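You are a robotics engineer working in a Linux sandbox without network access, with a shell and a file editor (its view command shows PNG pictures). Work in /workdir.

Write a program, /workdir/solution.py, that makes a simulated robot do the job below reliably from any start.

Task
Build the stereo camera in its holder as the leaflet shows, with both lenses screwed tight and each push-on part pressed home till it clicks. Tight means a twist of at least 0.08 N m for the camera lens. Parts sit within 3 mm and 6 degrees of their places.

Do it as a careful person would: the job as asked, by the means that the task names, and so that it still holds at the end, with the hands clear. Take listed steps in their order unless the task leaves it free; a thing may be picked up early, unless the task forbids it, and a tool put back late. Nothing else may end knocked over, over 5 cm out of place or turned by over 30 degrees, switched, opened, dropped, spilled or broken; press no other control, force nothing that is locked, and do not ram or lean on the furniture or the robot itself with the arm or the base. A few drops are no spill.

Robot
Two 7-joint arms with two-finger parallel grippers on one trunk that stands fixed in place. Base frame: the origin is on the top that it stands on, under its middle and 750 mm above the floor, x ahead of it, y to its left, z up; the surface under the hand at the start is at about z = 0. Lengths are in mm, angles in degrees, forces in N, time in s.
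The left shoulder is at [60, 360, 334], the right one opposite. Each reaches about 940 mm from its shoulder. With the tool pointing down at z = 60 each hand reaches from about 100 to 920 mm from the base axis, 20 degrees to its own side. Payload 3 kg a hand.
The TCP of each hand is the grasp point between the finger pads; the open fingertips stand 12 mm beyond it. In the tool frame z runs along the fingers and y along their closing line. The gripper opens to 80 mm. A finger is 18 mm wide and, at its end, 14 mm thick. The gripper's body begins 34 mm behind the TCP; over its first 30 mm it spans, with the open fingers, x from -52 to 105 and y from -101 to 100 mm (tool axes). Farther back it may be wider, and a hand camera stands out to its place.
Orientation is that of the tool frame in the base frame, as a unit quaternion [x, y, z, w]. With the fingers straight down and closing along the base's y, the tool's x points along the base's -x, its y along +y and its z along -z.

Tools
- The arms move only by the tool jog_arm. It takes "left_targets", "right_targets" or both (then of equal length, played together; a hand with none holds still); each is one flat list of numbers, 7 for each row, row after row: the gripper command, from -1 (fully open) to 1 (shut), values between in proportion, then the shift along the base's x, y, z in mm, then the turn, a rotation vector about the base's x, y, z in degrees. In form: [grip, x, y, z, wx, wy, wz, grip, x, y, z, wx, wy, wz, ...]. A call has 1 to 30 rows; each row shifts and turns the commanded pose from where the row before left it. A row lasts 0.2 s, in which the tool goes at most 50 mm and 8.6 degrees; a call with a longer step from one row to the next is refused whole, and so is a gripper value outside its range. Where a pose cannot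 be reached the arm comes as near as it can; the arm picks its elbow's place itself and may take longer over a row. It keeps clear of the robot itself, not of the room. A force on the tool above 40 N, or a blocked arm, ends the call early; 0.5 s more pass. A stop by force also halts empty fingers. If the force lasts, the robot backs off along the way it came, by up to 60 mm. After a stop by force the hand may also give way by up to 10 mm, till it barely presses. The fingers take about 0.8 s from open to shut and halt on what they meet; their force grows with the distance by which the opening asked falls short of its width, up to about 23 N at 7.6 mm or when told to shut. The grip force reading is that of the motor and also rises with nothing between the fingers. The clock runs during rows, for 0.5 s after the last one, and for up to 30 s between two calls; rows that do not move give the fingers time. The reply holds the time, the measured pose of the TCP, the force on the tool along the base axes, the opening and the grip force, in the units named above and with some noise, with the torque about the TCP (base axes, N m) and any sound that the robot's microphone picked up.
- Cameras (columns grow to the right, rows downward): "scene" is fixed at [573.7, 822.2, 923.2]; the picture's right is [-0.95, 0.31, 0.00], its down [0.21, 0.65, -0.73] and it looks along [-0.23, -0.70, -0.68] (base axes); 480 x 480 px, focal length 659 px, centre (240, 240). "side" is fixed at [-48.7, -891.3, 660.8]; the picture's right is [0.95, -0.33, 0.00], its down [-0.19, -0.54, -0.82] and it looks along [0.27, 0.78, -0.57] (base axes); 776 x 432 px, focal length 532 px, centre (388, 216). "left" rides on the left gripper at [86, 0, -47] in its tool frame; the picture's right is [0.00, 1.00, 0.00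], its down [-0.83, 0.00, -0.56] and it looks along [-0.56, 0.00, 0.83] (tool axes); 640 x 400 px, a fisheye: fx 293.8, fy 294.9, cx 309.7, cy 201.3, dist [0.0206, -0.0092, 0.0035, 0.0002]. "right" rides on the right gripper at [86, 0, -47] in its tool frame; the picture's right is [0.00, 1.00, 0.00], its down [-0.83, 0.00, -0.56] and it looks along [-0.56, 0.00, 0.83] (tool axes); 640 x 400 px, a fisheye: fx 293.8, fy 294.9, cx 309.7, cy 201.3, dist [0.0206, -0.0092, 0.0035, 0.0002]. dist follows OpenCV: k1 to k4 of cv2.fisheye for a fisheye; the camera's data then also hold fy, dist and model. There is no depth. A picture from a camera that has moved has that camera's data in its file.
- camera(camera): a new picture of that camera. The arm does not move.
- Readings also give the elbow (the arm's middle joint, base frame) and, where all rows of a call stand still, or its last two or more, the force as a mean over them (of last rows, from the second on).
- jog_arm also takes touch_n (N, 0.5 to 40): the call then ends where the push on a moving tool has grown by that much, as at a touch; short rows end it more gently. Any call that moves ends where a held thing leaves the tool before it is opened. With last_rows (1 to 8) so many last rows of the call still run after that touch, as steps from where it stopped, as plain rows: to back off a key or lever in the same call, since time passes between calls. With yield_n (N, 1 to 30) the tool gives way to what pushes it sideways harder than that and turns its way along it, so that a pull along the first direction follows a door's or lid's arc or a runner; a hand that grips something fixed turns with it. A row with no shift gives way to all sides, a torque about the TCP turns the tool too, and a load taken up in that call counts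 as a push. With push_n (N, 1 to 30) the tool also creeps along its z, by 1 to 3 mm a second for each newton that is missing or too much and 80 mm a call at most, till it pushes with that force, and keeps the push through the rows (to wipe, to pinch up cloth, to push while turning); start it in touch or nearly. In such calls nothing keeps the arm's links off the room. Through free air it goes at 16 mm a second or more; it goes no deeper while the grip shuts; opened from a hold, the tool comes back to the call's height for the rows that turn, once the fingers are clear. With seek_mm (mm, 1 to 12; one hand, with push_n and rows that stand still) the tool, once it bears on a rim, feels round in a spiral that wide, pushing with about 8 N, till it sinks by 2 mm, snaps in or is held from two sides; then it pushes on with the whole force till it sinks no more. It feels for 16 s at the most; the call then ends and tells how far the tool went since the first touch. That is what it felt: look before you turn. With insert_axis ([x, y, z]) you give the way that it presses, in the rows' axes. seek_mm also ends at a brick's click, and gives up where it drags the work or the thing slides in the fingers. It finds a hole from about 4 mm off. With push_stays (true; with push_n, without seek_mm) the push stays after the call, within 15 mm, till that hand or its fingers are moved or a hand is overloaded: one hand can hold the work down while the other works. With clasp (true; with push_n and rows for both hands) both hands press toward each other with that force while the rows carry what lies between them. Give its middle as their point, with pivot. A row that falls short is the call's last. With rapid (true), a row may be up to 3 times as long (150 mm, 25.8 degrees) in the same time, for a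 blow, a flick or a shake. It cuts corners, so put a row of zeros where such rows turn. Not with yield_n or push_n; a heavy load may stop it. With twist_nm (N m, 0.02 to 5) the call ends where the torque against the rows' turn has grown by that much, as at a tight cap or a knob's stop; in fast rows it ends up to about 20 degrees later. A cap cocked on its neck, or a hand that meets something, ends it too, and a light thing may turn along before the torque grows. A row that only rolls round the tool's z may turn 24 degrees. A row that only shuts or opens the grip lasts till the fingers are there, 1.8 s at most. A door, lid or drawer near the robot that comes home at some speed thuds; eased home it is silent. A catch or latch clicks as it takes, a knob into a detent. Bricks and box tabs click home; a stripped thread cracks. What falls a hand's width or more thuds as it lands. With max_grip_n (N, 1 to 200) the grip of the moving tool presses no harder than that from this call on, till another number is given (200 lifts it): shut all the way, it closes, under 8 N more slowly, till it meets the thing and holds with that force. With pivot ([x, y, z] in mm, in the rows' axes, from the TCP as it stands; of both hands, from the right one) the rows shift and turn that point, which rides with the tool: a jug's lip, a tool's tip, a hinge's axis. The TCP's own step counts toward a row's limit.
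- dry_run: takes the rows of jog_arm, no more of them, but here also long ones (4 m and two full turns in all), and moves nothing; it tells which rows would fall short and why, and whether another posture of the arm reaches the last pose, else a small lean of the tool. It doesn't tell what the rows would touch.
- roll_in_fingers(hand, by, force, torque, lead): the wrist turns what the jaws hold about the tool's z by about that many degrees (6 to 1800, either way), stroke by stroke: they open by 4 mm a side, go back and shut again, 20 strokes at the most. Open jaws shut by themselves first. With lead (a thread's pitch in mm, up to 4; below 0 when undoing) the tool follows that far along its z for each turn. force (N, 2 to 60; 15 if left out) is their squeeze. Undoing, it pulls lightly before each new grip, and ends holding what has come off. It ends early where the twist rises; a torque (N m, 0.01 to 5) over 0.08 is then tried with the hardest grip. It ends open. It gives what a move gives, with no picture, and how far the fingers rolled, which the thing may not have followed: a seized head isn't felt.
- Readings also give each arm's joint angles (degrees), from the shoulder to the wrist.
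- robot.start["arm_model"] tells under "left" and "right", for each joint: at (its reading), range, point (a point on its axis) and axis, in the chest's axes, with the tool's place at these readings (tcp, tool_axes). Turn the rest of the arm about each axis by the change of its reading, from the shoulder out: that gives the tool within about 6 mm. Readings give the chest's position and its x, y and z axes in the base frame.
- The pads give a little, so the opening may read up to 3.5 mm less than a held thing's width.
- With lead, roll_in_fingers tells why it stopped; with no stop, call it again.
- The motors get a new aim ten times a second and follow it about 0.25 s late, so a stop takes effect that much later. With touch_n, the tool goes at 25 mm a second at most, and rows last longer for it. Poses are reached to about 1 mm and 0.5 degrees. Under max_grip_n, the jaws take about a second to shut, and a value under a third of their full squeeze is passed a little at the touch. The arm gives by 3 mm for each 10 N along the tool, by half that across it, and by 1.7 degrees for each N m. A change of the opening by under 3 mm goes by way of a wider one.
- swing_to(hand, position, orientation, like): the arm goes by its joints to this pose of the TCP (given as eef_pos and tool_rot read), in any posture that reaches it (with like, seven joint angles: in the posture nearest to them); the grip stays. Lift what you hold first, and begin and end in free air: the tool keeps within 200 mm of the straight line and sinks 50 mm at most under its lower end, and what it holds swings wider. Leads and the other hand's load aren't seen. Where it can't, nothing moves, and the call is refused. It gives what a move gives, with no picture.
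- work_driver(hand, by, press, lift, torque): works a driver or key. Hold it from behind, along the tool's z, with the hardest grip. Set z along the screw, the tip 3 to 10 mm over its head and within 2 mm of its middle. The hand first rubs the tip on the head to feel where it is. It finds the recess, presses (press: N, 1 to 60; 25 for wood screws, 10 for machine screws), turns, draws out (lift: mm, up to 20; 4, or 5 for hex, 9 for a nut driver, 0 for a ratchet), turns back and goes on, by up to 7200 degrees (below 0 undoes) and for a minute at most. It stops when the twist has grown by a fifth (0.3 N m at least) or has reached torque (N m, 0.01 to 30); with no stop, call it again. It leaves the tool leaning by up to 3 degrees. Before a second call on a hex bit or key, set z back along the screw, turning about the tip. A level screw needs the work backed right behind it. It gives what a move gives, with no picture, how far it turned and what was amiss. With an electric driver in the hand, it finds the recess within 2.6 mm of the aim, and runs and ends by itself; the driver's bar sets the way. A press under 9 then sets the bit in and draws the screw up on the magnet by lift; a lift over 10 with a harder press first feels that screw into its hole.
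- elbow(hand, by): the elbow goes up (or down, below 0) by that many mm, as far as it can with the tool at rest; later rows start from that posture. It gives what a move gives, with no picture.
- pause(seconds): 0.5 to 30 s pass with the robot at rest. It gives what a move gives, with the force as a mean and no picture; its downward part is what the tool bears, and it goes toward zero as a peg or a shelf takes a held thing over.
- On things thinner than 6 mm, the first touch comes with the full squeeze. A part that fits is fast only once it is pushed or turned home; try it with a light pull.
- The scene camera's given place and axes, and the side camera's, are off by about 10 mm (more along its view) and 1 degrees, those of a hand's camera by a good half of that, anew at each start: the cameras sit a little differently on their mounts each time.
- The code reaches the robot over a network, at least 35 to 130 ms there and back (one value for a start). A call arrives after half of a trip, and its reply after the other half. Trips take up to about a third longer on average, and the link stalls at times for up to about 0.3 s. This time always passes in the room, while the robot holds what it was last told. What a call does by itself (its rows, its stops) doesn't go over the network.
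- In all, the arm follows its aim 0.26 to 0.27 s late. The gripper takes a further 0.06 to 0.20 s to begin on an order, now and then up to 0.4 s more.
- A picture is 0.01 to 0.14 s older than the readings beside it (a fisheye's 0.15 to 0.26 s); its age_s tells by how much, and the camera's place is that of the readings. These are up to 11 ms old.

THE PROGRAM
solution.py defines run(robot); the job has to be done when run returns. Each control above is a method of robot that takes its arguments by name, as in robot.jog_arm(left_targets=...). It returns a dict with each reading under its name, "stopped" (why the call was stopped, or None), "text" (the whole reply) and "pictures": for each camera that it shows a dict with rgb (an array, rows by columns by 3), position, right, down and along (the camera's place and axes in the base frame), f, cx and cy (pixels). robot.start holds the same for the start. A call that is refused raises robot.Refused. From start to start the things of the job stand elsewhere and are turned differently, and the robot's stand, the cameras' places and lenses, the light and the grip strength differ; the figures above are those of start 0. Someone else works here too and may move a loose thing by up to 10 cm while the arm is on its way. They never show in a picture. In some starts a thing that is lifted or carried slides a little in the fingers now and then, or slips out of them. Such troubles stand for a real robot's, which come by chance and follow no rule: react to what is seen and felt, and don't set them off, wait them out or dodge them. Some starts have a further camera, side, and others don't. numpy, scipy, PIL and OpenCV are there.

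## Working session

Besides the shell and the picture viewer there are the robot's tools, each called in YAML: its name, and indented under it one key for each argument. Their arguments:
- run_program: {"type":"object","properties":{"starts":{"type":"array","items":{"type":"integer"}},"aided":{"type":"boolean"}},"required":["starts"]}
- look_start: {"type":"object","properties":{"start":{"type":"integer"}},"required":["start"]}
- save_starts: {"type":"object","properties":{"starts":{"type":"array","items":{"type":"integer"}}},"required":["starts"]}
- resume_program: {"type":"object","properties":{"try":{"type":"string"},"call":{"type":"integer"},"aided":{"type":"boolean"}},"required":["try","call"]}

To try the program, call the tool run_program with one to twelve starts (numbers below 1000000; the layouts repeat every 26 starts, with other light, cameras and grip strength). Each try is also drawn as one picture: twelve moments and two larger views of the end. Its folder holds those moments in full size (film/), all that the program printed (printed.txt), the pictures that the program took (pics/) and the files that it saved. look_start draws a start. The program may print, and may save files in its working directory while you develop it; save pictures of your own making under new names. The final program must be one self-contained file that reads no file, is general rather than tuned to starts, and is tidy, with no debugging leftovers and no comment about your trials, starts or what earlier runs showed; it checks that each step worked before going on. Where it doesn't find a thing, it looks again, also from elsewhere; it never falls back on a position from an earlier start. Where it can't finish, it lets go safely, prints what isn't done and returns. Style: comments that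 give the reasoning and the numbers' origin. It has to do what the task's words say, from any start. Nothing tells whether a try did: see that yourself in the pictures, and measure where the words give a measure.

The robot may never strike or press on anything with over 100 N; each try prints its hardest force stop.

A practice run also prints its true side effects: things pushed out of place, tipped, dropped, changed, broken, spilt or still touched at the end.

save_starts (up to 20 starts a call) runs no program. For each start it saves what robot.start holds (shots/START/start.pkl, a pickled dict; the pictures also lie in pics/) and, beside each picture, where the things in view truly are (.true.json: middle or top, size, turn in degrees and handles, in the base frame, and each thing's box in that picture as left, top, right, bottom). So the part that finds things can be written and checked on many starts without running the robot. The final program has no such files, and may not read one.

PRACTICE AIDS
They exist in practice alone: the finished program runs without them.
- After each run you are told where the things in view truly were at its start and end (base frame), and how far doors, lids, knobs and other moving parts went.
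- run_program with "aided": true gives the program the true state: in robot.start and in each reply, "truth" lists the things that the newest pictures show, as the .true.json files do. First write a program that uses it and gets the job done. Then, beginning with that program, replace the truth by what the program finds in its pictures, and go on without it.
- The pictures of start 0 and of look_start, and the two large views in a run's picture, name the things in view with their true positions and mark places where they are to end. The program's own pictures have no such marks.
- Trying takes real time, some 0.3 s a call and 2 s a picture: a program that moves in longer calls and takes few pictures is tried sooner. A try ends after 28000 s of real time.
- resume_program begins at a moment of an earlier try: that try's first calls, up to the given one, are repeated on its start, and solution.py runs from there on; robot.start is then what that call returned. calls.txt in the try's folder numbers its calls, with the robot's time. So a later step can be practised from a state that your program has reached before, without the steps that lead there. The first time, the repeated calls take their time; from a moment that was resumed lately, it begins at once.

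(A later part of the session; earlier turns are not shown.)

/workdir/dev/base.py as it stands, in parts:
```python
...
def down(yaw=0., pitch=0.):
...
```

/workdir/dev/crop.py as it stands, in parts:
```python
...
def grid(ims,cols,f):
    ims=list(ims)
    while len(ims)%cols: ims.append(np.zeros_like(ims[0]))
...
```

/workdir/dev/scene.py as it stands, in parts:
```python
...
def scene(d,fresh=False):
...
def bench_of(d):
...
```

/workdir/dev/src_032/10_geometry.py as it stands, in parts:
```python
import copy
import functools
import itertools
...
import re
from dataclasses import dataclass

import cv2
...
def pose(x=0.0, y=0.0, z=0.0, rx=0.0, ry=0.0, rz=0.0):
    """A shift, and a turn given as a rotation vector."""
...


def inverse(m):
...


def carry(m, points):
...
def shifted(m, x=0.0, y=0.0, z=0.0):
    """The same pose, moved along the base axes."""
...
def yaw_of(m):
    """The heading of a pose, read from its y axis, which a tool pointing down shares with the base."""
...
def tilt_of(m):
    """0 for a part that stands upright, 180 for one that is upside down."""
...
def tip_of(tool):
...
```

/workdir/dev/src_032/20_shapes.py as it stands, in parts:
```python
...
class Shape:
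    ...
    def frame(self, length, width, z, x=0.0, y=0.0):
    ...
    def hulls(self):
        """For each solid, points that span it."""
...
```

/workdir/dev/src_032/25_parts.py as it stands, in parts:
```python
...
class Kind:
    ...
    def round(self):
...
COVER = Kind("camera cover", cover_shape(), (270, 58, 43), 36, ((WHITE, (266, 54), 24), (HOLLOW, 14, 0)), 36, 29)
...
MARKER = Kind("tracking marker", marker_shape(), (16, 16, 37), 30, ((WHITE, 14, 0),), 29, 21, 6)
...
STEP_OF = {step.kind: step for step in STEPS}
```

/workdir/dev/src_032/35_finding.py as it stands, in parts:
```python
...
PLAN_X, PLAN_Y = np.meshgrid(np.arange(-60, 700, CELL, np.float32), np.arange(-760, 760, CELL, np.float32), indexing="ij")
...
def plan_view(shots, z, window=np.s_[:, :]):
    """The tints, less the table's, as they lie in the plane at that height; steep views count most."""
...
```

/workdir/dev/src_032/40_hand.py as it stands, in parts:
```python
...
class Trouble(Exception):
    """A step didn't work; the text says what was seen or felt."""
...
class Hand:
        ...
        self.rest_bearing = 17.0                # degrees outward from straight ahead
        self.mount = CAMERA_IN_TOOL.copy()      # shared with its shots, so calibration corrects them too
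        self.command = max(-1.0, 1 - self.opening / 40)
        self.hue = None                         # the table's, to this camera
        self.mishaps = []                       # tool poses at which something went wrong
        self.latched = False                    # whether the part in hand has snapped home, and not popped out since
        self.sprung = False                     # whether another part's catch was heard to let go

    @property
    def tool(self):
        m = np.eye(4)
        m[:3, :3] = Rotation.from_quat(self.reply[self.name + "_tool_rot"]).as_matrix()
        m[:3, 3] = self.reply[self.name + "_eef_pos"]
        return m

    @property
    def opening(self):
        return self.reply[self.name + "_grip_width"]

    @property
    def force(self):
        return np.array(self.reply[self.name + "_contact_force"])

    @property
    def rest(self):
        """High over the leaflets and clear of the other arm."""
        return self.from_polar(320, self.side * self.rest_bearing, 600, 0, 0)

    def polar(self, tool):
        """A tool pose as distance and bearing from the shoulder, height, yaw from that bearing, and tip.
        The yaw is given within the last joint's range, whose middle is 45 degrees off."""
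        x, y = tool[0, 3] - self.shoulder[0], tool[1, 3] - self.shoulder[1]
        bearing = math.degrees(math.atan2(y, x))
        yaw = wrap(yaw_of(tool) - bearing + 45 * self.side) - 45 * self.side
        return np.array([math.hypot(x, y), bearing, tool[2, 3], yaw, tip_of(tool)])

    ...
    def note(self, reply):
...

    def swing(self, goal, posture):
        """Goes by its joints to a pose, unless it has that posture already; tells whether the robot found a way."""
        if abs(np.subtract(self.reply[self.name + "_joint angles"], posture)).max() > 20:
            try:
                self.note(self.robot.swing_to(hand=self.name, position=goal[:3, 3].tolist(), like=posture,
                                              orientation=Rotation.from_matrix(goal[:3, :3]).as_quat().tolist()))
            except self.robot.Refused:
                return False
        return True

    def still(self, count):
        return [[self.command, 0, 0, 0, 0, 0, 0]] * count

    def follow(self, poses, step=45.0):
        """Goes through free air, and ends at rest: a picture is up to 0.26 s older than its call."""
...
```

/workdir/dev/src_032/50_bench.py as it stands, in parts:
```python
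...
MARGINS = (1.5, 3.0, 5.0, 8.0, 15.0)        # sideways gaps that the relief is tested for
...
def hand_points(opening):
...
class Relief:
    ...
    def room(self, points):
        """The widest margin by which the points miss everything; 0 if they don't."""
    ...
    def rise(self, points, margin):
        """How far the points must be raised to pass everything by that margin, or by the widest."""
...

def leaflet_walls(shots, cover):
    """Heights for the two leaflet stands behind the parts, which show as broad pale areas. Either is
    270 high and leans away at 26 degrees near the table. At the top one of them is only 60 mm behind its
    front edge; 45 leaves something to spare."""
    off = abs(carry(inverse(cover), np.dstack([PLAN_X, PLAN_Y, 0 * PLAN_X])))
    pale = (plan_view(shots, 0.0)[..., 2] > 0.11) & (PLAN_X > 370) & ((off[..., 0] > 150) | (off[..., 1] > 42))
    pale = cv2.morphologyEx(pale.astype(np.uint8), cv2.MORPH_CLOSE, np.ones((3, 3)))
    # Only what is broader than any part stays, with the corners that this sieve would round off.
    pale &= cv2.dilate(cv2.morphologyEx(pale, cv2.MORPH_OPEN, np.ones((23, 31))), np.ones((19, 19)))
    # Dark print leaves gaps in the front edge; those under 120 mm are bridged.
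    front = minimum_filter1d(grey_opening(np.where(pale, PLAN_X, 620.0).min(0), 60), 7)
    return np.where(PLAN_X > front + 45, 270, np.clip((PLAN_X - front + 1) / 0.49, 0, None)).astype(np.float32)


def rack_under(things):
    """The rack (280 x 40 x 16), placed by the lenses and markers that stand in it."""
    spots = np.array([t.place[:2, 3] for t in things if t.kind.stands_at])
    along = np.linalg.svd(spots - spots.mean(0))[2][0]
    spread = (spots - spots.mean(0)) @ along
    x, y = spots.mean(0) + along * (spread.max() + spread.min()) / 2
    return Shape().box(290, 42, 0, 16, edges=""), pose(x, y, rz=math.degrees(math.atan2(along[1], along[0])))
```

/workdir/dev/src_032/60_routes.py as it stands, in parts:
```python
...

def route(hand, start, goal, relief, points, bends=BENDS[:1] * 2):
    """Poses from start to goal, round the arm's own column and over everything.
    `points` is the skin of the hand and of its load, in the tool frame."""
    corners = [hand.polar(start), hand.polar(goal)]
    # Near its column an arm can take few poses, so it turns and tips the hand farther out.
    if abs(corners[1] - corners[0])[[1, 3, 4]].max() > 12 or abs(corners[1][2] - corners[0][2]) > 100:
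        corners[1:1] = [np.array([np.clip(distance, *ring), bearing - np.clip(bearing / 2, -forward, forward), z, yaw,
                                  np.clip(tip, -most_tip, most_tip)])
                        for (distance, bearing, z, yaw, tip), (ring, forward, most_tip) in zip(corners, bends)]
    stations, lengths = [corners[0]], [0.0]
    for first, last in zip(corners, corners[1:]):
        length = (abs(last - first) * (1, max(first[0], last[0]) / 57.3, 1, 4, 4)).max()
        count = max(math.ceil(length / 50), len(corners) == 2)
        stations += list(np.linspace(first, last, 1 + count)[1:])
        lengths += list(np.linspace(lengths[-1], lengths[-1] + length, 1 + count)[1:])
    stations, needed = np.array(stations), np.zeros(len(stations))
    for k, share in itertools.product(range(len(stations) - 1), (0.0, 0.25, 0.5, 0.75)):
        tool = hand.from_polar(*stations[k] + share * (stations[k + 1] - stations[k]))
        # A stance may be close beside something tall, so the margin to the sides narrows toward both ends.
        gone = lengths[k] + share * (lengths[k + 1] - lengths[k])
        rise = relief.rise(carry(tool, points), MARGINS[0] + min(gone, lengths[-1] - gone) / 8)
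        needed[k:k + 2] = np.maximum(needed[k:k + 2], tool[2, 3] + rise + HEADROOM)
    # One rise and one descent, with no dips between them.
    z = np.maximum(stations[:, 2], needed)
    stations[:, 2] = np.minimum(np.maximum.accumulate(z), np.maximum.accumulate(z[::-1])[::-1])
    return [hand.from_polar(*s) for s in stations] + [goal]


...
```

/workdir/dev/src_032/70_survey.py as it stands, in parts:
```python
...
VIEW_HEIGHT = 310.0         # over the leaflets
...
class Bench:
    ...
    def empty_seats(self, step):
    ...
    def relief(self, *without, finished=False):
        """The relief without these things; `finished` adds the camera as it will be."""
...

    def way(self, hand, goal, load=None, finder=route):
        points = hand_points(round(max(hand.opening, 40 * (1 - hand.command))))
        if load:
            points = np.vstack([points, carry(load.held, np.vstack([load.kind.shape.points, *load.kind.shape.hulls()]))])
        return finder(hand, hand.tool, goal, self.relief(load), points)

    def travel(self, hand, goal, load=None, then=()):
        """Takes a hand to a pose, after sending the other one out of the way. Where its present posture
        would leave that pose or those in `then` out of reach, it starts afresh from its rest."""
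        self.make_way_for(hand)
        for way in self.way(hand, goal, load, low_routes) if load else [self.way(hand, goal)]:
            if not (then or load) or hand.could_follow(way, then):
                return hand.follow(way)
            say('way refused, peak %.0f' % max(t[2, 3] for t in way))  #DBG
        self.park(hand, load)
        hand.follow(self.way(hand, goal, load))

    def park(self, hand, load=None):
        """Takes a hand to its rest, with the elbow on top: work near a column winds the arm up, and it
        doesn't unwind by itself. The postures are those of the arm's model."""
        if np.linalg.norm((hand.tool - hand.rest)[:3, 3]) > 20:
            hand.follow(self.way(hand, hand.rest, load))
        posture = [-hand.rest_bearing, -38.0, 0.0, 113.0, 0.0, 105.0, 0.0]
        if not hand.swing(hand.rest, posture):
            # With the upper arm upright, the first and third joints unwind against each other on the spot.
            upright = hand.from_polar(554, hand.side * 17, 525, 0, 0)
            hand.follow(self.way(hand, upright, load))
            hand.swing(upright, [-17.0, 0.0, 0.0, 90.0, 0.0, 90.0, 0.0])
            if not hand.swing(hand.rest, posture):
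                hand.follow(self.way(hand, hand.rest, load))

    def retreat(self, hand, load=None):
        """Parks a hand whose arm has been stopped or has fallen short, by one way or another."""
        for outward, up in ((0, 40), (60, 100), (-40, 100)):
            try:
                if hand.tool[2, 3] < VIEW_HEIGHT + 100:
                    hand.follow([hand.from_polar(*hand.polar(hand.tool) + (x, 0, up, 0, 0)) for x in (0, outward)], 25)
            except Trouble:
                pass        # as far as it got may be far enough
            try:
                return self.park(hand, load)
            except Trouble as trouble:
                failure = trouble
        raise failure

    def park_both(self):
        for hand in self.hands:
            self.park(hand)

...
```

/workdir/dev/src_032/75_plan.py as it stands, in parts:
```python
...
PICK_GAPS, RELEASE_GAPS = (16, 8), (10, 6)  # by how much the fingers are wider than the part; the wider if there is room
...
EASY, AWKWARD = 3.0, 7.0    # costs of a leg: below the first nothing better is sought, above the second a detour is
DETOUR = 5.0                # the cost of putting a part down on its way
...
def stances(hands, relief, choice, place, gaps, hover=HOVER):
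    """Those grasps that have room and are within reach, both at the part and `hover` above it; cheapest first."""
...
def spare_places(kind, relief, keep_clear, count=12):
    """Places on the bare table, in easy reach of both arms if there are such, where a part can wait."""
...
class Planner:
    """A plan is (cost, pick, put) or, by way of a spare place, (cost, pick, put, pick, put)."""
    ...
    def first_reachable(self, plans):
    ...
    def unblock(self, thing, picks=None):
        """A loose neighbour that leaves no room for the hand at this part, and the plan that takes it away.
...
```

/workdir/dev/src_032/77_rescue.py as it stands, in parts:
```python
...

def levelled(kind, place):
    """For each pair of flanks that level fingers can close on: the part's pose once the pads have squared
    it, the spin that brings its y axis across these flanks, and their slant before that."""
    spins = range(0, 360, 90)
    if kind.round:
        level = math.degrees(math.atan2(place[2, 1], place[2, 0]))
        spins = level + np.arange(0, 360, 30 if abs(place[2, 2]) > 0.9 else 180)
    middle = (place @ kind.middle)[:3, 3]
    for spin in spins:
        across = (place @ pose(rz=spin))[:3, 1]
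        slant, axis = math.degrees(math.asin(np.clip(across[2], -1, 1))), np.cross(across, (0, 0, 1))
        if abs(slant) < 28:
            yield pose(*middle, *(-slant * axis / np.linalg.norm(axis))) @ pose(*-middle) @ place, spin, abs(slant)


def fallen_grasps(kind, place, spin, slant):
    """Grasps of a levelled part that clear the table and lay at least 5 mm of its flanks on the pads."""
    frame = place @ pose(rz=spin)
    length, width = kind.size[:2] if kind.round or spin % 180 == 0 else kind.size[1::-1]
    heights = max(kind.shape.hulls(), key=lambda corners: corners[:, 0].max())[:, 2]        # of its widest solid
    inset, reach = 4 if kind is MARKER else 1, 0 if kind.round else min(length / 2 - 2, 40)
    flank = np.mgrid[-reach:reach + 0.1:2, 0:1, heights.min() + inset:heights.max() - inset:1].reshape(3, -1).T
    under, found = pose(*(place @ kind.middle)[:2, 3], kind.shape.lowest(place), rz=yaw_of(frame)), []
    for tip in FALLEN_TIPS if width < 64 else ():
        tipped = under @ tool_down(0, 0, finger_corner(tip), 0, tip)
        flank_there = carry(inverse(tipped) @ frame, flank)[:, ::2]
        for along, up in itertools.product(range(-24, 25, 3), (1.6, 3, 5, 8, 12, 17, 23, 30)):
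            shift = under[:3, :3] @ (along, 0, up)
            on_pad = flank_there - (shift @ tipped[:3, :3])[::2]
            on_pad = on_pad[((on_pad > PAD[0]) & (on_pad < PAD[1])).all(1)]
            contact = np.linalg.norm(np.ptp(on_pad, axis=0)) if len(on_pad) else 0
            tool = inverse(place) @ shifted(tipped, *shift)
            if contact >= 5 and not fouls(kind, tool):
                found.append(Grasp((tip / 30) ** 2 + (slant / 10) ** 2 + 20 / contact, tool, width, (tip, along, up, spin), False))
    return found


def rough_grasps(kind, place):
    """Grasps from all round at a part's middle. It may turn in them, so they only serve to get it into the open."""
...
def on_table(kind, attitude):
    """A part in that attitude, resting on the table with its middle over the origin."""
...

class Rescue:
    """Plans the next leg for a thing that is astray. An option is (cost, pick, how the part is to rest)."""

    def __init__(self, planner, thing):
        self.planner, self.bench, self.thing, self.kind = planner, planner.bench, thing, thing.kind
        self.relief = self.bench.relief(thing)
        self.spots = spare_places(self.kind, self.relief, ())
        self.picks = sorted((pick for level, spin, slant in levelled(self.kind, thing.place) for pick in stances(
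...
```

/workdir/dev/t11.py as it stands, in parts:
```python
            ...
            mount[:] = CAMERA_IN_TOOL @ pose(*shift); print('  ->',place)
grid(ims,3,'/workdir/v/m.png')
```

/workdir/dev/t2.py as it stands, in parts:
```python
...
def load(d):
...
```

```bash
cd /workdir; python - <<'E'
import re
def sub(f,a,b):
    s=open(f).read(); assert s.count(a)==1,(f,a,s.count(a)); open(f,'w').write(s.replace(a,b))
sub('src/10_geometry.py','import copy\n','import contextlib\nimport copy\n')
sub('src/40_hand.py','''    def polar(self, tool):''','''    @property
    def joints(self):
        return np.array(self.reply[self.name + "_joint angles"])

    @property
    def rest_joints(self):
        """The posture for that pose with the elbow on top, from the arm's model."""
        return np.array([-self.rest_bearing, -38.0, 0.0, 113.0, 0.0, 105.0, 0.0])

    def tool_at(self, joints):
        """The tool's pose at these joint angles, by the arm's model."""
        model, chain = self.robot.start["arm_model"][self.name], pose(*self.robot.start["chest position"])
        for point, axis, turn in zip(np.array(model["point"]), np.array(model["axis"]), joints - model["at"]):
            chain = chain @ pose(*point, *turn * axis) @ pose(*-point)
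        tool = pose(*model["tcp"])
        tool[:3, :3] = np.transpose(model["tool_axes"])
        return chain @ tool

    def polar(self, tool):''')
s=open('src/40_hand.py').read(); a=s.index('    def swing('); b=s.index('    def still(')
open('src/40_hand.py','w').write(s[:a]+'''    def swing(self, joints):
        """Goes by its joints to that posture; tells whether the robot found a way."""
        goal = self.tool_at(joints)
        try:
            return not self.note(self.robot.swing_to(hand=self.name, position=goal[:3, 3].tolist(), like=joints.tolist(),
                                                     orientation=Rotation.from_matrix(goal[:3, :3]).as_quat().tolist()))
        except self.robot.Refused:
            return False

'''+s[b:])
s=open('src/70_survey.py').read(); a=s.index('    def way('); b=s.index('    def travel(')
s=s[:a]+'''    def way(self, hand, goal, load=None, finder=route):
        return finder(hand, hand.tool, goal, self.relief(load), moving_points(hand, load))

'''+s[b:]
a=s.index('    def park(self'); b=s.index('    def park_both(')
s=s[:a]+'''    def park(self, hand, load=None):
        """Takes a hand to its rest, with the elbow on top: work near a column winds the arm up, and it
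        doesn't unwind by itself."""
        if np.linalg.norm((hand.tool - hand.rest)[:3, 3]) > 20:
            hand.follow(self.way(hand, hand.rest, load))
        if abs(hand.joints - hand.rest_joints).max() > 20 and not hand.swing(hand.rest_joints):
            self.unwind(hand, load)

    def unwind(self, hand, load=None):
        """Takes an arm to its rest by its joints, which works even with some of them at their ends."""
        for attempt in range(6):
            ways = joint_routes(hand, hand.rest_joints, self.relief(load), moving_points(hand, load))[attempt:]
            if ways and all(hand.swing(joints) for joints in ways[0]):
                return
        raise Trouble(f"the {hand.name} arm doesn't get back to its rest")

    def retreat(self, hand, load=None):
        """Parks a hand whose arm has been stopped or has fallen short, by one way or another."""
        for outward, up in ((0, 40), (60, 100), (-40, 100)):
            with contextlib.suppress(Trouble):      # as far as it gets may be far enough
                if hand.tool[2, 3] < VIEW_HEIGHT + 100:
                    hand.follow([shifted(hand.tool, *pose(rz=hand.polar(hand.tool)[1])[:2, 0] * x, up) for x in (0, outward)], 25)
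            for way_home in (self.park, self.unwind):
                with contextlib.suppress(Trouble):
                    return way_home(hand, load)
        raise Trouble(f"the {hand.name} arm doesn't get back to its rest")

'''+s[b:]
open('src/70_survey.py','w').write(s)
sub('src/60_routes.py','''def route(hand, start''','''def moving_points(hand, load):
    """The skin of a hand, as wide as it is or is about to be, and of its load; in the tool frame."""
    points = hand_points(round(max(hand.opening, 40 * (1 - hand.command))))
    if load:
        points = np.vstack([points, carry(load.held, np.vstack([load.kind.shape.points, *load.kind.shape.hulls()]))])
    return points


def route(hand, start''')
sub('src/60_routes.py','''    """Poses from start to goal, round the arm's own column and over everything.
    `points` is the skin of the hand and of its load, in the tool frame."""''','''    """Poses from start to goal that take these points round the arm's own column and over everything."""''')
open('src/60_routes.py','a').write('''

def joint_routes(hand, goal, relief, points):
    """Ways to a posture, as lists of postures so close together that the robot's path between them is plain.
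    The joints that turn the arm, lift it, bend it and turn the wrist may each go early or late.
    Only ways that stay over everything are given, the highest first."""
    start, found = hand.joints, []
    progress = np.linspace(0, 1, 2 + int(abs(goal - start).max() / 12))[1:, None]
    for pace in itertools.product((1, 2, 0.5), repeat=4):       # 1 is even, 2 is done by half way, 0.5 begins then
        speed = np.take(pace, (0, 1, 0, 2, 3, 3, 3))
        way = start + (goal - start) * np.clip(np.where(speed < 1, 2 * progress - 1, speed * progress), 0, 1)
        skins = [carry(hand.tool_at(joints), points) for joints in way]
        heights = [-relief.rise(skin_there, MARGINS[-1]) for skin_there in skins]
        if min(heights) > 10 and max(map(crowding, skins[1:] or skins)) < math.inf:
            found.append((np.minimum(heights, 200).mean() + min(*heights, 200), list(way)))
    return [way for _, way in sorted(found, key=lambda option: -option[0])]
''')
E
cat > dev/vunw.py <<'E'
exec(open('/workdir/dev/scene.py').read())
import time
b=bench_of('/workdir/runs/029_start133')
for n,q in (('right',[150,12,-97,141,163,-33,-97]),('left',[-156,76,151,105,-46,139,67]),('right',[101,34,-14,139,125,-26,-23]),('right',[96,25,-11,140,128,-32,-30]),('left',[35,34,24,113,-52,43,-64]),('right',[18,10,18,158,25,-4,-31])):
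    h=b.hands[n=='right']; h.reply=dict(h.reply); h.reply[n+'_joint angles']=q; t0=time.time()
    W=joint_routes(h,h.rest_joints,b.relief(),hand_points(40)); print(n,q,h.tool_at(h.joints)[:3,3],len(W),'%.1f s'%(time.time()-t0))
    for j in W[0][::2] if W else (): t=h.tool_at(j); print('  ',j.round(),t[:3,3].round(),t[:3,2],'%.0f'%-b.relief().rise(carry(t,hand_points(40)),15))
E
python dev/vunw.py
```

```text
right [150, 12, -97, 141, 163, -33, -97] [ 324.71 -143.97  216.22] 35 0.5 s
   [126.   5. -83. 137. 163. -33. -97.] [ 366. -163.  213.] [ 0.3  -0.05 -0.95] 157
   [ 78.  -9. -55. 129. 163. -33. -97.] [ 468. -237.  287.] [ 0.39  0.13 -0.91] 214
   [ 31. -24. -28. 121. 163. -33. -97.] [ 514. -401.  465.] [ 0.74  0.03 -0.67] 212
   [-17. -38.   0. 113. 163. -33. -97.] [ 415. -526.  673.] [ 0.86 -0.43 -0.29] 585
   [-17. -38.   0. 113. 116.   6. -69.] [ 460. -543.  841.] [ 0.93 -0.18  0.31] 696
   [-17. -38.   0. 113.  70.  46. -42.] [ 493. -407.  838.] [ 0.9   0.43 -0.06] 704
   [-17. -38.   0. 113.  23.  85. -14.] [ 435. -393.  663.] [ 0.42  0.28 -0.86] 597
left [-156, 76, 151, 105, -46, 139, 67] [ 65.06 679.05 601.89] 45 0.4 s
   [-145.   58.  139.  105.  -46.  139.   67.] [191. 675. 573.] [-0.35  0.01 -0.94] 549
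   [-124.   23.  116.  105.  -46.  139.   67.] [338. 613. 513.] [-0.81  0.22 -0.54] 178
   [-103.  -12.   93.  105.  -46.  139.   67.] [383. 521. 542.] [-0.92  0.36 -0.14] 180
   [-81. -38.  70. 106. -42. 136.  62.] [349. 410. 622.] [-0.89  0.44 -0.14] 315
   [-60. -38.  46. 108. -28. 126.  41.] [323. 428. 620.] [-0.67  0.51 -0.55] 419
   [-38. -38.  23. 111. -14. 115.  21.] [327. 442. 611.] [-0.33  0.36 -0.88] 576
   [-17. -38.   0. 113.   0. 105.   0.] [354. 450. 606.] [-0. -0. -1.] 594
right [101, 34, -14, 139, 125, -26, -23] [243.11 -62.84  46.31] 13 0.4 s
   [101.  21. -14. 134. 114. -14. -21.] [220.  88. 116.] [ 0.31  0.32 -0.9 ] 71
   [101.  -5. -14. 125.  91.  10. -17.] [145. 254. 427.] [-0.14  0.87 -0.48] 352
   [101. -31. -14. 115.  68.  34. -13.] [ 86. 145. 772.] [-0.51  0.86 -0.06] 311
   [ 69. -38. -10. 113.  45.  57.  -8.] [231.  32. 779.] [-0.23  0.9  -0.37] 690
   [ 26. -38.  -5. 113.  23.  81.  -4.] [ 393. -167.  676.] [ 0.2   0.54 -0.82] 605
   [-17. -38.   0. 113.   0. 105.   0.] [ 354. -450.  606.] [ 0.  0. -1.] 564
right [96, 25, -11, 140, 128, -32, -30] [246.17 -59.41  96.81] 22 0.4 s
   [ 87.  14. -10. 138. 128. -32. -30.] [294. -34. 159.] [ 0.47  0.   -0.88] 110
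   [ 68.  -6.  -8. 133. 128. -32. -30.] [407. -55. 323.] [ 0.59  0.21 -0.78] 249
   [ 49. -27.  -6. 129. 128. -32. -30.] [ 475. -182.  513.] [ 0.83  0.24 -0.51] 406
   [ 30. -38.  -5. 124. 107.  -9. -25.] [ 514. -283.  713.] [0.95 0.3  0.01] 559
   [ 11. -38.  -3. 120.  64.  36. -15.] [ 507. -254.  780.] [ 0.74  0.66 -0.13] 612
   [ -8. -38.  -1. 115.  21.  82.  -5.] [ 445. -348.  650.] [ 0.39  0.32 -0.87] 582
left [35, 34, 24, 113, -52, 43, -64] [ 410.88 -138.18   87.09] 15 0.3 s
   [ 35.  13.  24. 113. -52.  43. -64.] [ 452. -167.  304.] [ 0.58 -0.06 -0.81] 253
   [ 35. -28.  24. 113. -52.  43. -64.] [342. -90. 722.] [ 0.91 -0.29 -0.28] 345
   [ 13. -38.  14. 113. -30.  70. -37.] [447. 218. 718.] [ 0.72  0.3  -0.63] 467
   [-17. -38.   0. 113.   0. 105.   0.] [354. 450. 606.] [-0. -0. -1.] 594
right [18, 10, 18, 158, 25, -4, -31] [ 427.53 -133.2    97.34] 20 0.3 s
   [ 18.   0.  18. 154.  20.  18. -25.] [ 423. -105.  148.] [ 0.07  0.18 -0.98] 96
   [ 18. -19.  18. 144.  10.  61. -12.] [ 375. -115.  280.] [-0.14 -0.03 -0.99] 228
   [ 18. -38.  18. 136.   0. 105.   0.] [ 275. -201.  432.] [-0.25 -0.36 -0.9 ] 367
   [  4. -38.  11. 126.   0. 105.   0.] [ 340. -278.  501.] [-0.21 -0.16 -0.96] 455
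   [-10. -38.   4. 118.   0. 105.   0.] [ 363. -389.  571.] [-0.08 -0.03 -1.  ] 530
```

```bash
cd /workdir; python - <<'E'
def sub(f,a,b):
    s=open(f).read(); assert s.count(a)==1,(f,a,s.count(a)); open(f,'w').write(s.replace(a,b))
s=open('src/40_hand.py').read(); a=s.index('    @property\n    def rest(self)'); b=s.index('    def tool_at(')
open('src/40_hand.py','w').write(s[:a]+'''    @property
    def joints(self):
        return np.array(self.reply[self.name + "_joint angles"])

    @property
    def rest_joints(self):
        """Elbow on top and fingers down, 600 mm high: over the leaflets and clear of the other arm."""
        return np.array([-self.rest_bearing, -36.0, 0.0, 113.0, 0.0, 103.0, 0.0])

'''+s[b:])
sub('src/70_survey.py','''        if np.linalg.norm((hand.tool - hand.rest)[:3, 3]) > 20:
            hand.follow(self.way(hand, hand.rest, load))
''','''        rest = hand.tool_at(hand.rest_joints)
        if np.linalg.norm((hand.tool - rest)[:3, 3]) > 20:
            hand.follow(self.way(hand, rest, load))
''')
s=open('src/77_rescue.py').read()
a=s.index('def levelled('); b=s.index('def fallen_grasps(')
s=s[:a]+'''def levelled(kind, place):
    """For each way that level fingers can close on a part's flanks: its pose once the pads have squared it,
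    the spin (0 or 90) that brings its y axis across these flanks, and their slant before that."""
    if kind.round:
        level = math.degrees(math.atan2(place[2, 1], place[2, 0]))
        alike = [(level + spin, 0) for spin in range(0, 360, 30 if abs(place[2, 2]) > 0.9 else 180)]
    else:
        alike = itertools.product((0, 180), (0, 90))        # a half turn changes nothing in a part's looks
    middle = (place @ kind.middle)[:3, 3]
    for turn, spin in alike:
        across = (place @ pose(rz=turn + spin))[:3, 1]
        slant, axis = math.degrees(math.asin(np.clip(across[2], -1, 1))), np.cross(across, (0, 0, 1))
        if abs(slant) < 28:
            squared = pose(*middle, *(-slant * axis / np.linalg.norm(axis))) @ pose(*-middle)
            yield squared @ place @ pose(rz=turn), spin, abs(slant)


'''+s[b:]
s=s.replace("kind.size[:2] if kind.round or spin % 180 == 0 else kind.size[1::-1]","kind.size[1::-1] if spin else kind.size[:2]")
s=s.replace("(tip, along, up, spin), False)","(tip, along, up, round(yaw_of(frame))), False)")
a=s.index('class Rescue:')
s=s[:a]+'''def settled(kind, attitude):
    """How a part that is let go on the table in that attitude comes to rest: on its nearest face or side."""
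    up = attitude[2, :3]
    sides = [up * (1, 1, 0) / (math.hypot(*up[:2]) + 1e-9)] if kind.round else [*np.eye(3)[:2], *-np.eye(3)[:2]]
    face = attitude[:3, :3] @ max([*sides, (0, 0, 1), (0, 0, -1)], key=up.dot)
    return on_table(kind, pose(0, 0, 0, *Rotation.align_vectors([(0, 0, 1)], [face])[0].as_rotvec(degrees=True)) @ attitude)


@dataclass(frozen=True, eq=False)
class Turn:
    """A grasp of the part as it lies at `start`, and the attitude in which it is to be let go."""
    cost: float
    grasp: Grasp
    start: np.ndarray
    end: np.ndarray


def thinned(options, key, each, most):
    """The cheapest of these (cost, ...), with only so many each of those that have the same key."""
    counts, kept = collections.Counter(), []
    for option in sorted(options, key=lambda option: option[0]):
        counts[key(*option[1:])] += 1
        if counts[key(*option[1:])] <= each:
            kept.append(option)
    return kept[:most]


class Rescue:
    """Plans the next leg for a thing that is astray."""

    def __init__(self, planner, thing):
        self.planner, self.bench, self.thing, self.kind = planner, planner.bench, thing, thing.kind
        self.relief = self.bench.relief(thing)
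        self.spots = spare_places(self.kind, self.relief, (), 16)
        # A marker can't be stood up anywhere but in its hole.
        self.holes = self.bench.empty_seats(STEP_OF[MARKER]) if self.kind is MARKER else []

    def holes_for(self, attitude):
        return self.holes if tilt_of(attitude) < 1 else []

    def possible(self, turns):
        """Those turns that leave the hand the right way up and over the table."""
        for turn in turns:
            tool = (self.holes_for(turn.end) + [pose()])[0] @ turn.end @ turn.grasp.tool
            if -46 < tip_of(tool) < 92 and (hand_points(0) @ tool[2, :3]).min() + tool[2, 3] > 3:
                yield replace(turn, cost=turn.cost + (tip_of(tool) / 45) ** 2)

    def turns(self, place):
        """The turns that stand a part up, or that lay it on its side if it is upside down.
        It may be let go at a slant, with its rim on the table, where it settles the right way by itself."""
        kind = self.kind
        if tilt_of(place) > 130:
            pitches = [(90, 0), (-90, 0)] + [(115, 2), (-115, 2)] * kind.round
        else:
            pitches = [(0, 0)] + [(20, 3), (-20, 3)] * (kind.size[2] < 0.9 * kind.size[1] and kind is not COVER)
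        ends = {(pitch, spin): on_table(kind, pose(ry=pitch) @ pose(rz=-spin)) for pitch, _ in pitches for spin in (0, 90)}
        return list(self.possible(Turn(cost, grasp, level, ends[pitch, spin]) for level, spin, slant in levelled(kind, place)
                                  for grasp in fallen_grasps(kind, level, spin, slant) for pitch, cost in pitches))

    @functools.cache
    def puts(self, hand, turn):
        """The stances in which a turn can end, cheapest first."""
        holes = self.holes_for(turn.end)
        places = [spot @ pose(rz=heading) @ turn.end for spot in holes or self.spots for heading in range(0, 360, 15 if holes else 30)]
        found = [put for place in places for put in stances([hand], self.relief, [turn.grasp], place, RELEASE_GAPS)
                 if holes or self.relief.room(carry(shifted(place, z=3), self.kind.shape.points)) >= MARGINS[3]]
        return sorted(found, key=lambda put: put.cost)

    def legs(self, turns, move=pose(), most_puts=None):
        """(cost, pick, put, turn) for the best of these turns, with the part that much moved from their start."""
        picks = [(turn.cost + pick.cost, pick, turn) for turn in turns
                 for pick in stances(self.bench.hands, self.relief, [turn.grasp], move @ turn.start, PICK_GAPS)]
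        picks = thinned(picks, lambda pick, turn: (pick.hand, turn.grasp.hold[::3], id(turn.end)), 2, 20)
        return [(cost + put.cost - turn.grasp.cost, pick, put, turn) for cost, pick, turn in picks
                for put in self.puts(pick.hand, turn)[:most_puts]]

    def best(self, plans):
        """The cheapest plan that is within reach; a few are tried for each pick."""
        return self.planner.first_reachable(thinned(plans, lambda pick, *_: pick, 6, 120))

    def by_way_of(self, turns):
        """The best plan that begins with one of these turns, and leaves the part well placed for the next."""
        sequels, onward, plans = {}, {}, []
        for cost, pick, put, turn in self.legs(turns):
            rest = settled(self.kind, turn.end)
            if tilt_of(rest) < 1 and self.kind is not MARKER:
                plans.append((cost + DETOUR, pick, put))
                continue
            if id(turn.end) not in sequels:
                options = [(t.cost + t.grasp.cost, t) for t in self.turns(rest)]
                sequels[id(turn.end)] = [t for _, t in thinned(options, lambda t: (t.grasp.hold[::3], id(t.end)), 1, 16)]
            key = put.place.tobytes()
            if key not in onward:
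                legs_there = self.legs(sequels[id(turn.end)], put.place @ inverse(turn.end), 2)
                onward[key] = thinned(legs_there, lambda *_: None, 3, 3)
            plans += [(cost + DETOUR + more + 3 * DETOUR * (tilt_of(rest) > 130), pick, put, *leg) for more, *leg, _ in onward[key]]
        return self.best(plans)

    def rough_picks(self, *without):
        relief = self.bench.relief(self.thing, *without)
        return stances(self.bench.hands, relief, rough_grasps(self.kind, self.thing.place), self.thing.place, PICK_GAPS)

    def next_move(self):
        """The part that is to move next, and its plan."""
        thing, kind, turns = self.thing, self.kind, self.turns(self.thing.place)
        upside_down = tilt_of(thing.place) > 130
        plan = self.by_way_of(turns) if upside_down else self.best(leg[:3] for leg in self.legs(turns, most_puts=6))
        if plan[0] > 2 * AWKWARD * (1 + upside_down):
            end = on_table(kind, thing.place)
            out = self.by_way_of(self.possible(Turn(0, grasp, thing.place, end) for grasp in rough_grasps(kind, thing.place)))
            plan = min(plan, out, key=lambda option: option[0])
        if plan is Planner.NO_PLAN:
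            thing, plan = self.planner.unblock(thing, self.rough_picks)
        if plan is Planner.NO_PLAN:
            raise Trouble(f"no hand can stand the fallen {kind.name} up")
        return thing, plan
'''
open('src/77_rescue.py','w').write(s)
sub('src/10_geometry.py','import contextlib\n','import collections\nimport contextlib\n')
sub('src/10_geometry.py','import dataclass\n','import dataclass, replace\n')
E
grep -n "hand.rest\b\|\.rest\b" src/*.py dev/run_job.py; cat dev/vrescue.py; ls runs/*/scene.pkl | tail -12
```

```text
exec(open('/workdir/dev/scene.py').read())
import time
Planner.reachable=lambda self,s: True
rng=np.random.default_rng(int(sys.argv[2]))
for step in STEPS:
    k=step.kind
    for tilt in ((90,180) if k not in (COVER,MARKER,SINK,HOOD) else (4,) if k is COVER else (87,87,87) if k is MARKER else (90,)):
        b=bench_of('/workdir/runs/'+sys.argv[1]); pl=Planner(b)
        for st in STEPS[:STEPS.index(step)]:
            for t,seat in zip(b.loose(st.kind),b.seats(st)): t.place,t.seated=seat,True
        t=b.loose(k)[0]; rel=b.relief(t)
        for _ in range(100):
            P=pose(*t.place[:2,3]+rng.normal(0,30 if k is not COVER else 3,2),rz=rng.uniform(0,360) if k is not COVER else yaw_of(t.place))@pose(ry=tilt); P=shifted(P,z=-k.shape.lowest(P))
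            if rel.room(carry(shifted(P,z=3),np.vstack([k.shape.points,*k.shape.hulls()])))>0: break
        t.place,t.astray=P,True; t0=time.time(); out=[]
        try:
            for leg in range(4):
                mover,plan=Rescue(pl,t).next_move()
                out.append('%s%s p%.0f>%.0f tip%.0f>%.0f h%s z%.0f>%.0f c%.1f'%('' if mover is t else mover.kind.name+' ',plan[1].hand.name[0],tilt_of(plan[1].place),tilt_of(plan[2].place),tip_of(plan[1].tool),tip_of(plan[2].tool),'R'*plan[1].grasp.askew,plan[1].tool[2,3],plan[2].tool[2,3],plan[0]))
                mover.place=plan[2].place
                if 100<tilt_of(t.place)<130: t.place=pose(*t.place[:2,3])@on_table(k,pose(rz=math.degrees(math.atan2(t.place[1,2],t.place[0,2])))@pose(ry=90))
                if tilt_of(t.place)<25 and mover is t: break
        except Trouble as e: out.append(str(e))
        print(k.name[-9:].ljust(9),tilt,P[:2,3].round(),' | '.join(out),'%.0fs'%(time.time()-t0),flush=True)
runs/025_start92/scene.pkl
runs/025_start93/scene.pkl
runs/028_start102/scene.pkl
runs/028_start105/scene.pkl
runs/028_start117/scene.pkl
runs/028_start121/scene.pkl
runs/029_start131/scene.pkl
runs/029_start132/scene.pkl
runs/029_start133/scene.pkl
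runs/029_start140/scene.pkl
runs/029_start141/scene.pkl
runs/029_start142/scene.pkl
```

```bash
cd /workdir; python - <<'E'
s=open('src/50_bench.py').read()
a=s.index('def leaflet_walls('); b=s.index('def rack_under(')
s=s[:a]+'''def leaflet_walls(shots, cover):
    """Heights for the two leaflet stands behind the parts, which show as broad pale areas. Either is
    270 high. The left one leans away at 26 degrees; the right one has its back to the robot, and its top
    hangs over its foot plate, 60 mm behind the front edge. A wall 45 behind leaves something to spare."""
    off = abs(carry(inverse(cover), np.dstack([PLAN_X, PLAN_Y, 0 * PLAN_X])))
    pale = (plan_view(shots, 0.0)[..., 2] > 0.11) & (PLAN_X > 370) & ((off[..., 0] > 150) | (off[..., 1] > 42))
    pale = cv2.morphologyEx(pale.astype(np.uint8), cv2.MORPH_CLOSE, np.ones((3, 3)))
    # Only what is broader than any part stays, with the corners that this sieve would round off.
    pale &= cv2.dilate(cv2.morphologyEx(pale, cv2.MORPH_OPEN, np.ones((23, 31))), np.ones((19, 19)))
    # Dark print leaves gaps in the front edge; those under 120 mm are bridged.
    front = minimum_filter1d(grey_opening(np.where(pale, PLAN_X, 620.0).min(0), 60), 7)
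    heights = np.clip((PLAN_X - front + 1) / 0.49, 0, None)
    # The foot plate is 428 wide and 3 thick, with a rib 88 from either end that rises like the leaflet.
    along = PLAN_Y[0] - PLAN_Y[0, np.argmax(front < 540)] - 6
    if np.ptp(front[(along > 10) & (along < 400)]) < 12:
        flat = (along < 400) & (abs(abs(along - 214) - 126) > 10)
        heights[:, flat] = np.minimum(heights[:, flat], 3)
    return np.where(PLAN_X > front + 45, 270, heights).astype(np.float32)


'''+s[b:]
open('src/50_bench.py','w').write(s)
E
cat > dev/vwalls2.py <<'E'
exec(open('/workdir/dev/scene.py').read())
ims=[];seen=set()
for f in sorted(glob.glob('/workdir/runs/0[2-9]*/scene.pkl'))[::-1]:
    d=os.path.dirname(f); n=int(d.split('start')[-1])
    if n%26 in seen or os.path.getsize(f)<5e6: continue
    try: D,b,shots=scene(d); cover=[p for k,p in D['things'] if k==COVER.name][0]
    except Exception as e: print(d,repr(e)); continue
    seen.add(n%26); far=[s for s in shots if s.tool[2,3]>250][:6]
    W=leaflet_walls(far,cover)
    t=plan_view(far,0.0)+shots[0].table; rgb=np.exp(t@np.linalg.inv(np.float32([[1 / 3, 1, 0], [1 / 3, -1, -1], [1 / 3, 0, 1]])))-6
    im=np.clip(rgb*1.2,0,255).astype(np.uint8).copy()
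    for lv,c in ((1,(255,0,0)),(4,(0,0,255)),(200,(0,255,0))):
        m=(W>lv).astype(np.uint8); im[(m-cv2.erode(m,np.ones((3,3))))>0]=c
    im=im[::-1,::-1][40:170].copy(); cv2.putText(im,str(n),(3,120),0,.5,(255,255,255),1); ims.append(im)
print(len(ims)); grid(ims,2,'/workdir/v/m.png')
E
python dev/vwalls2.py
```

```text
/workdir/runs/029_start132 KeyError('mounts')
/workdir/runs/028_start117 KeyError('mounts')
/workdir/runs/028_start102 KeyError('mounts')
/workdir/runs/023_start80 IndexError('list index out of range')
16
```

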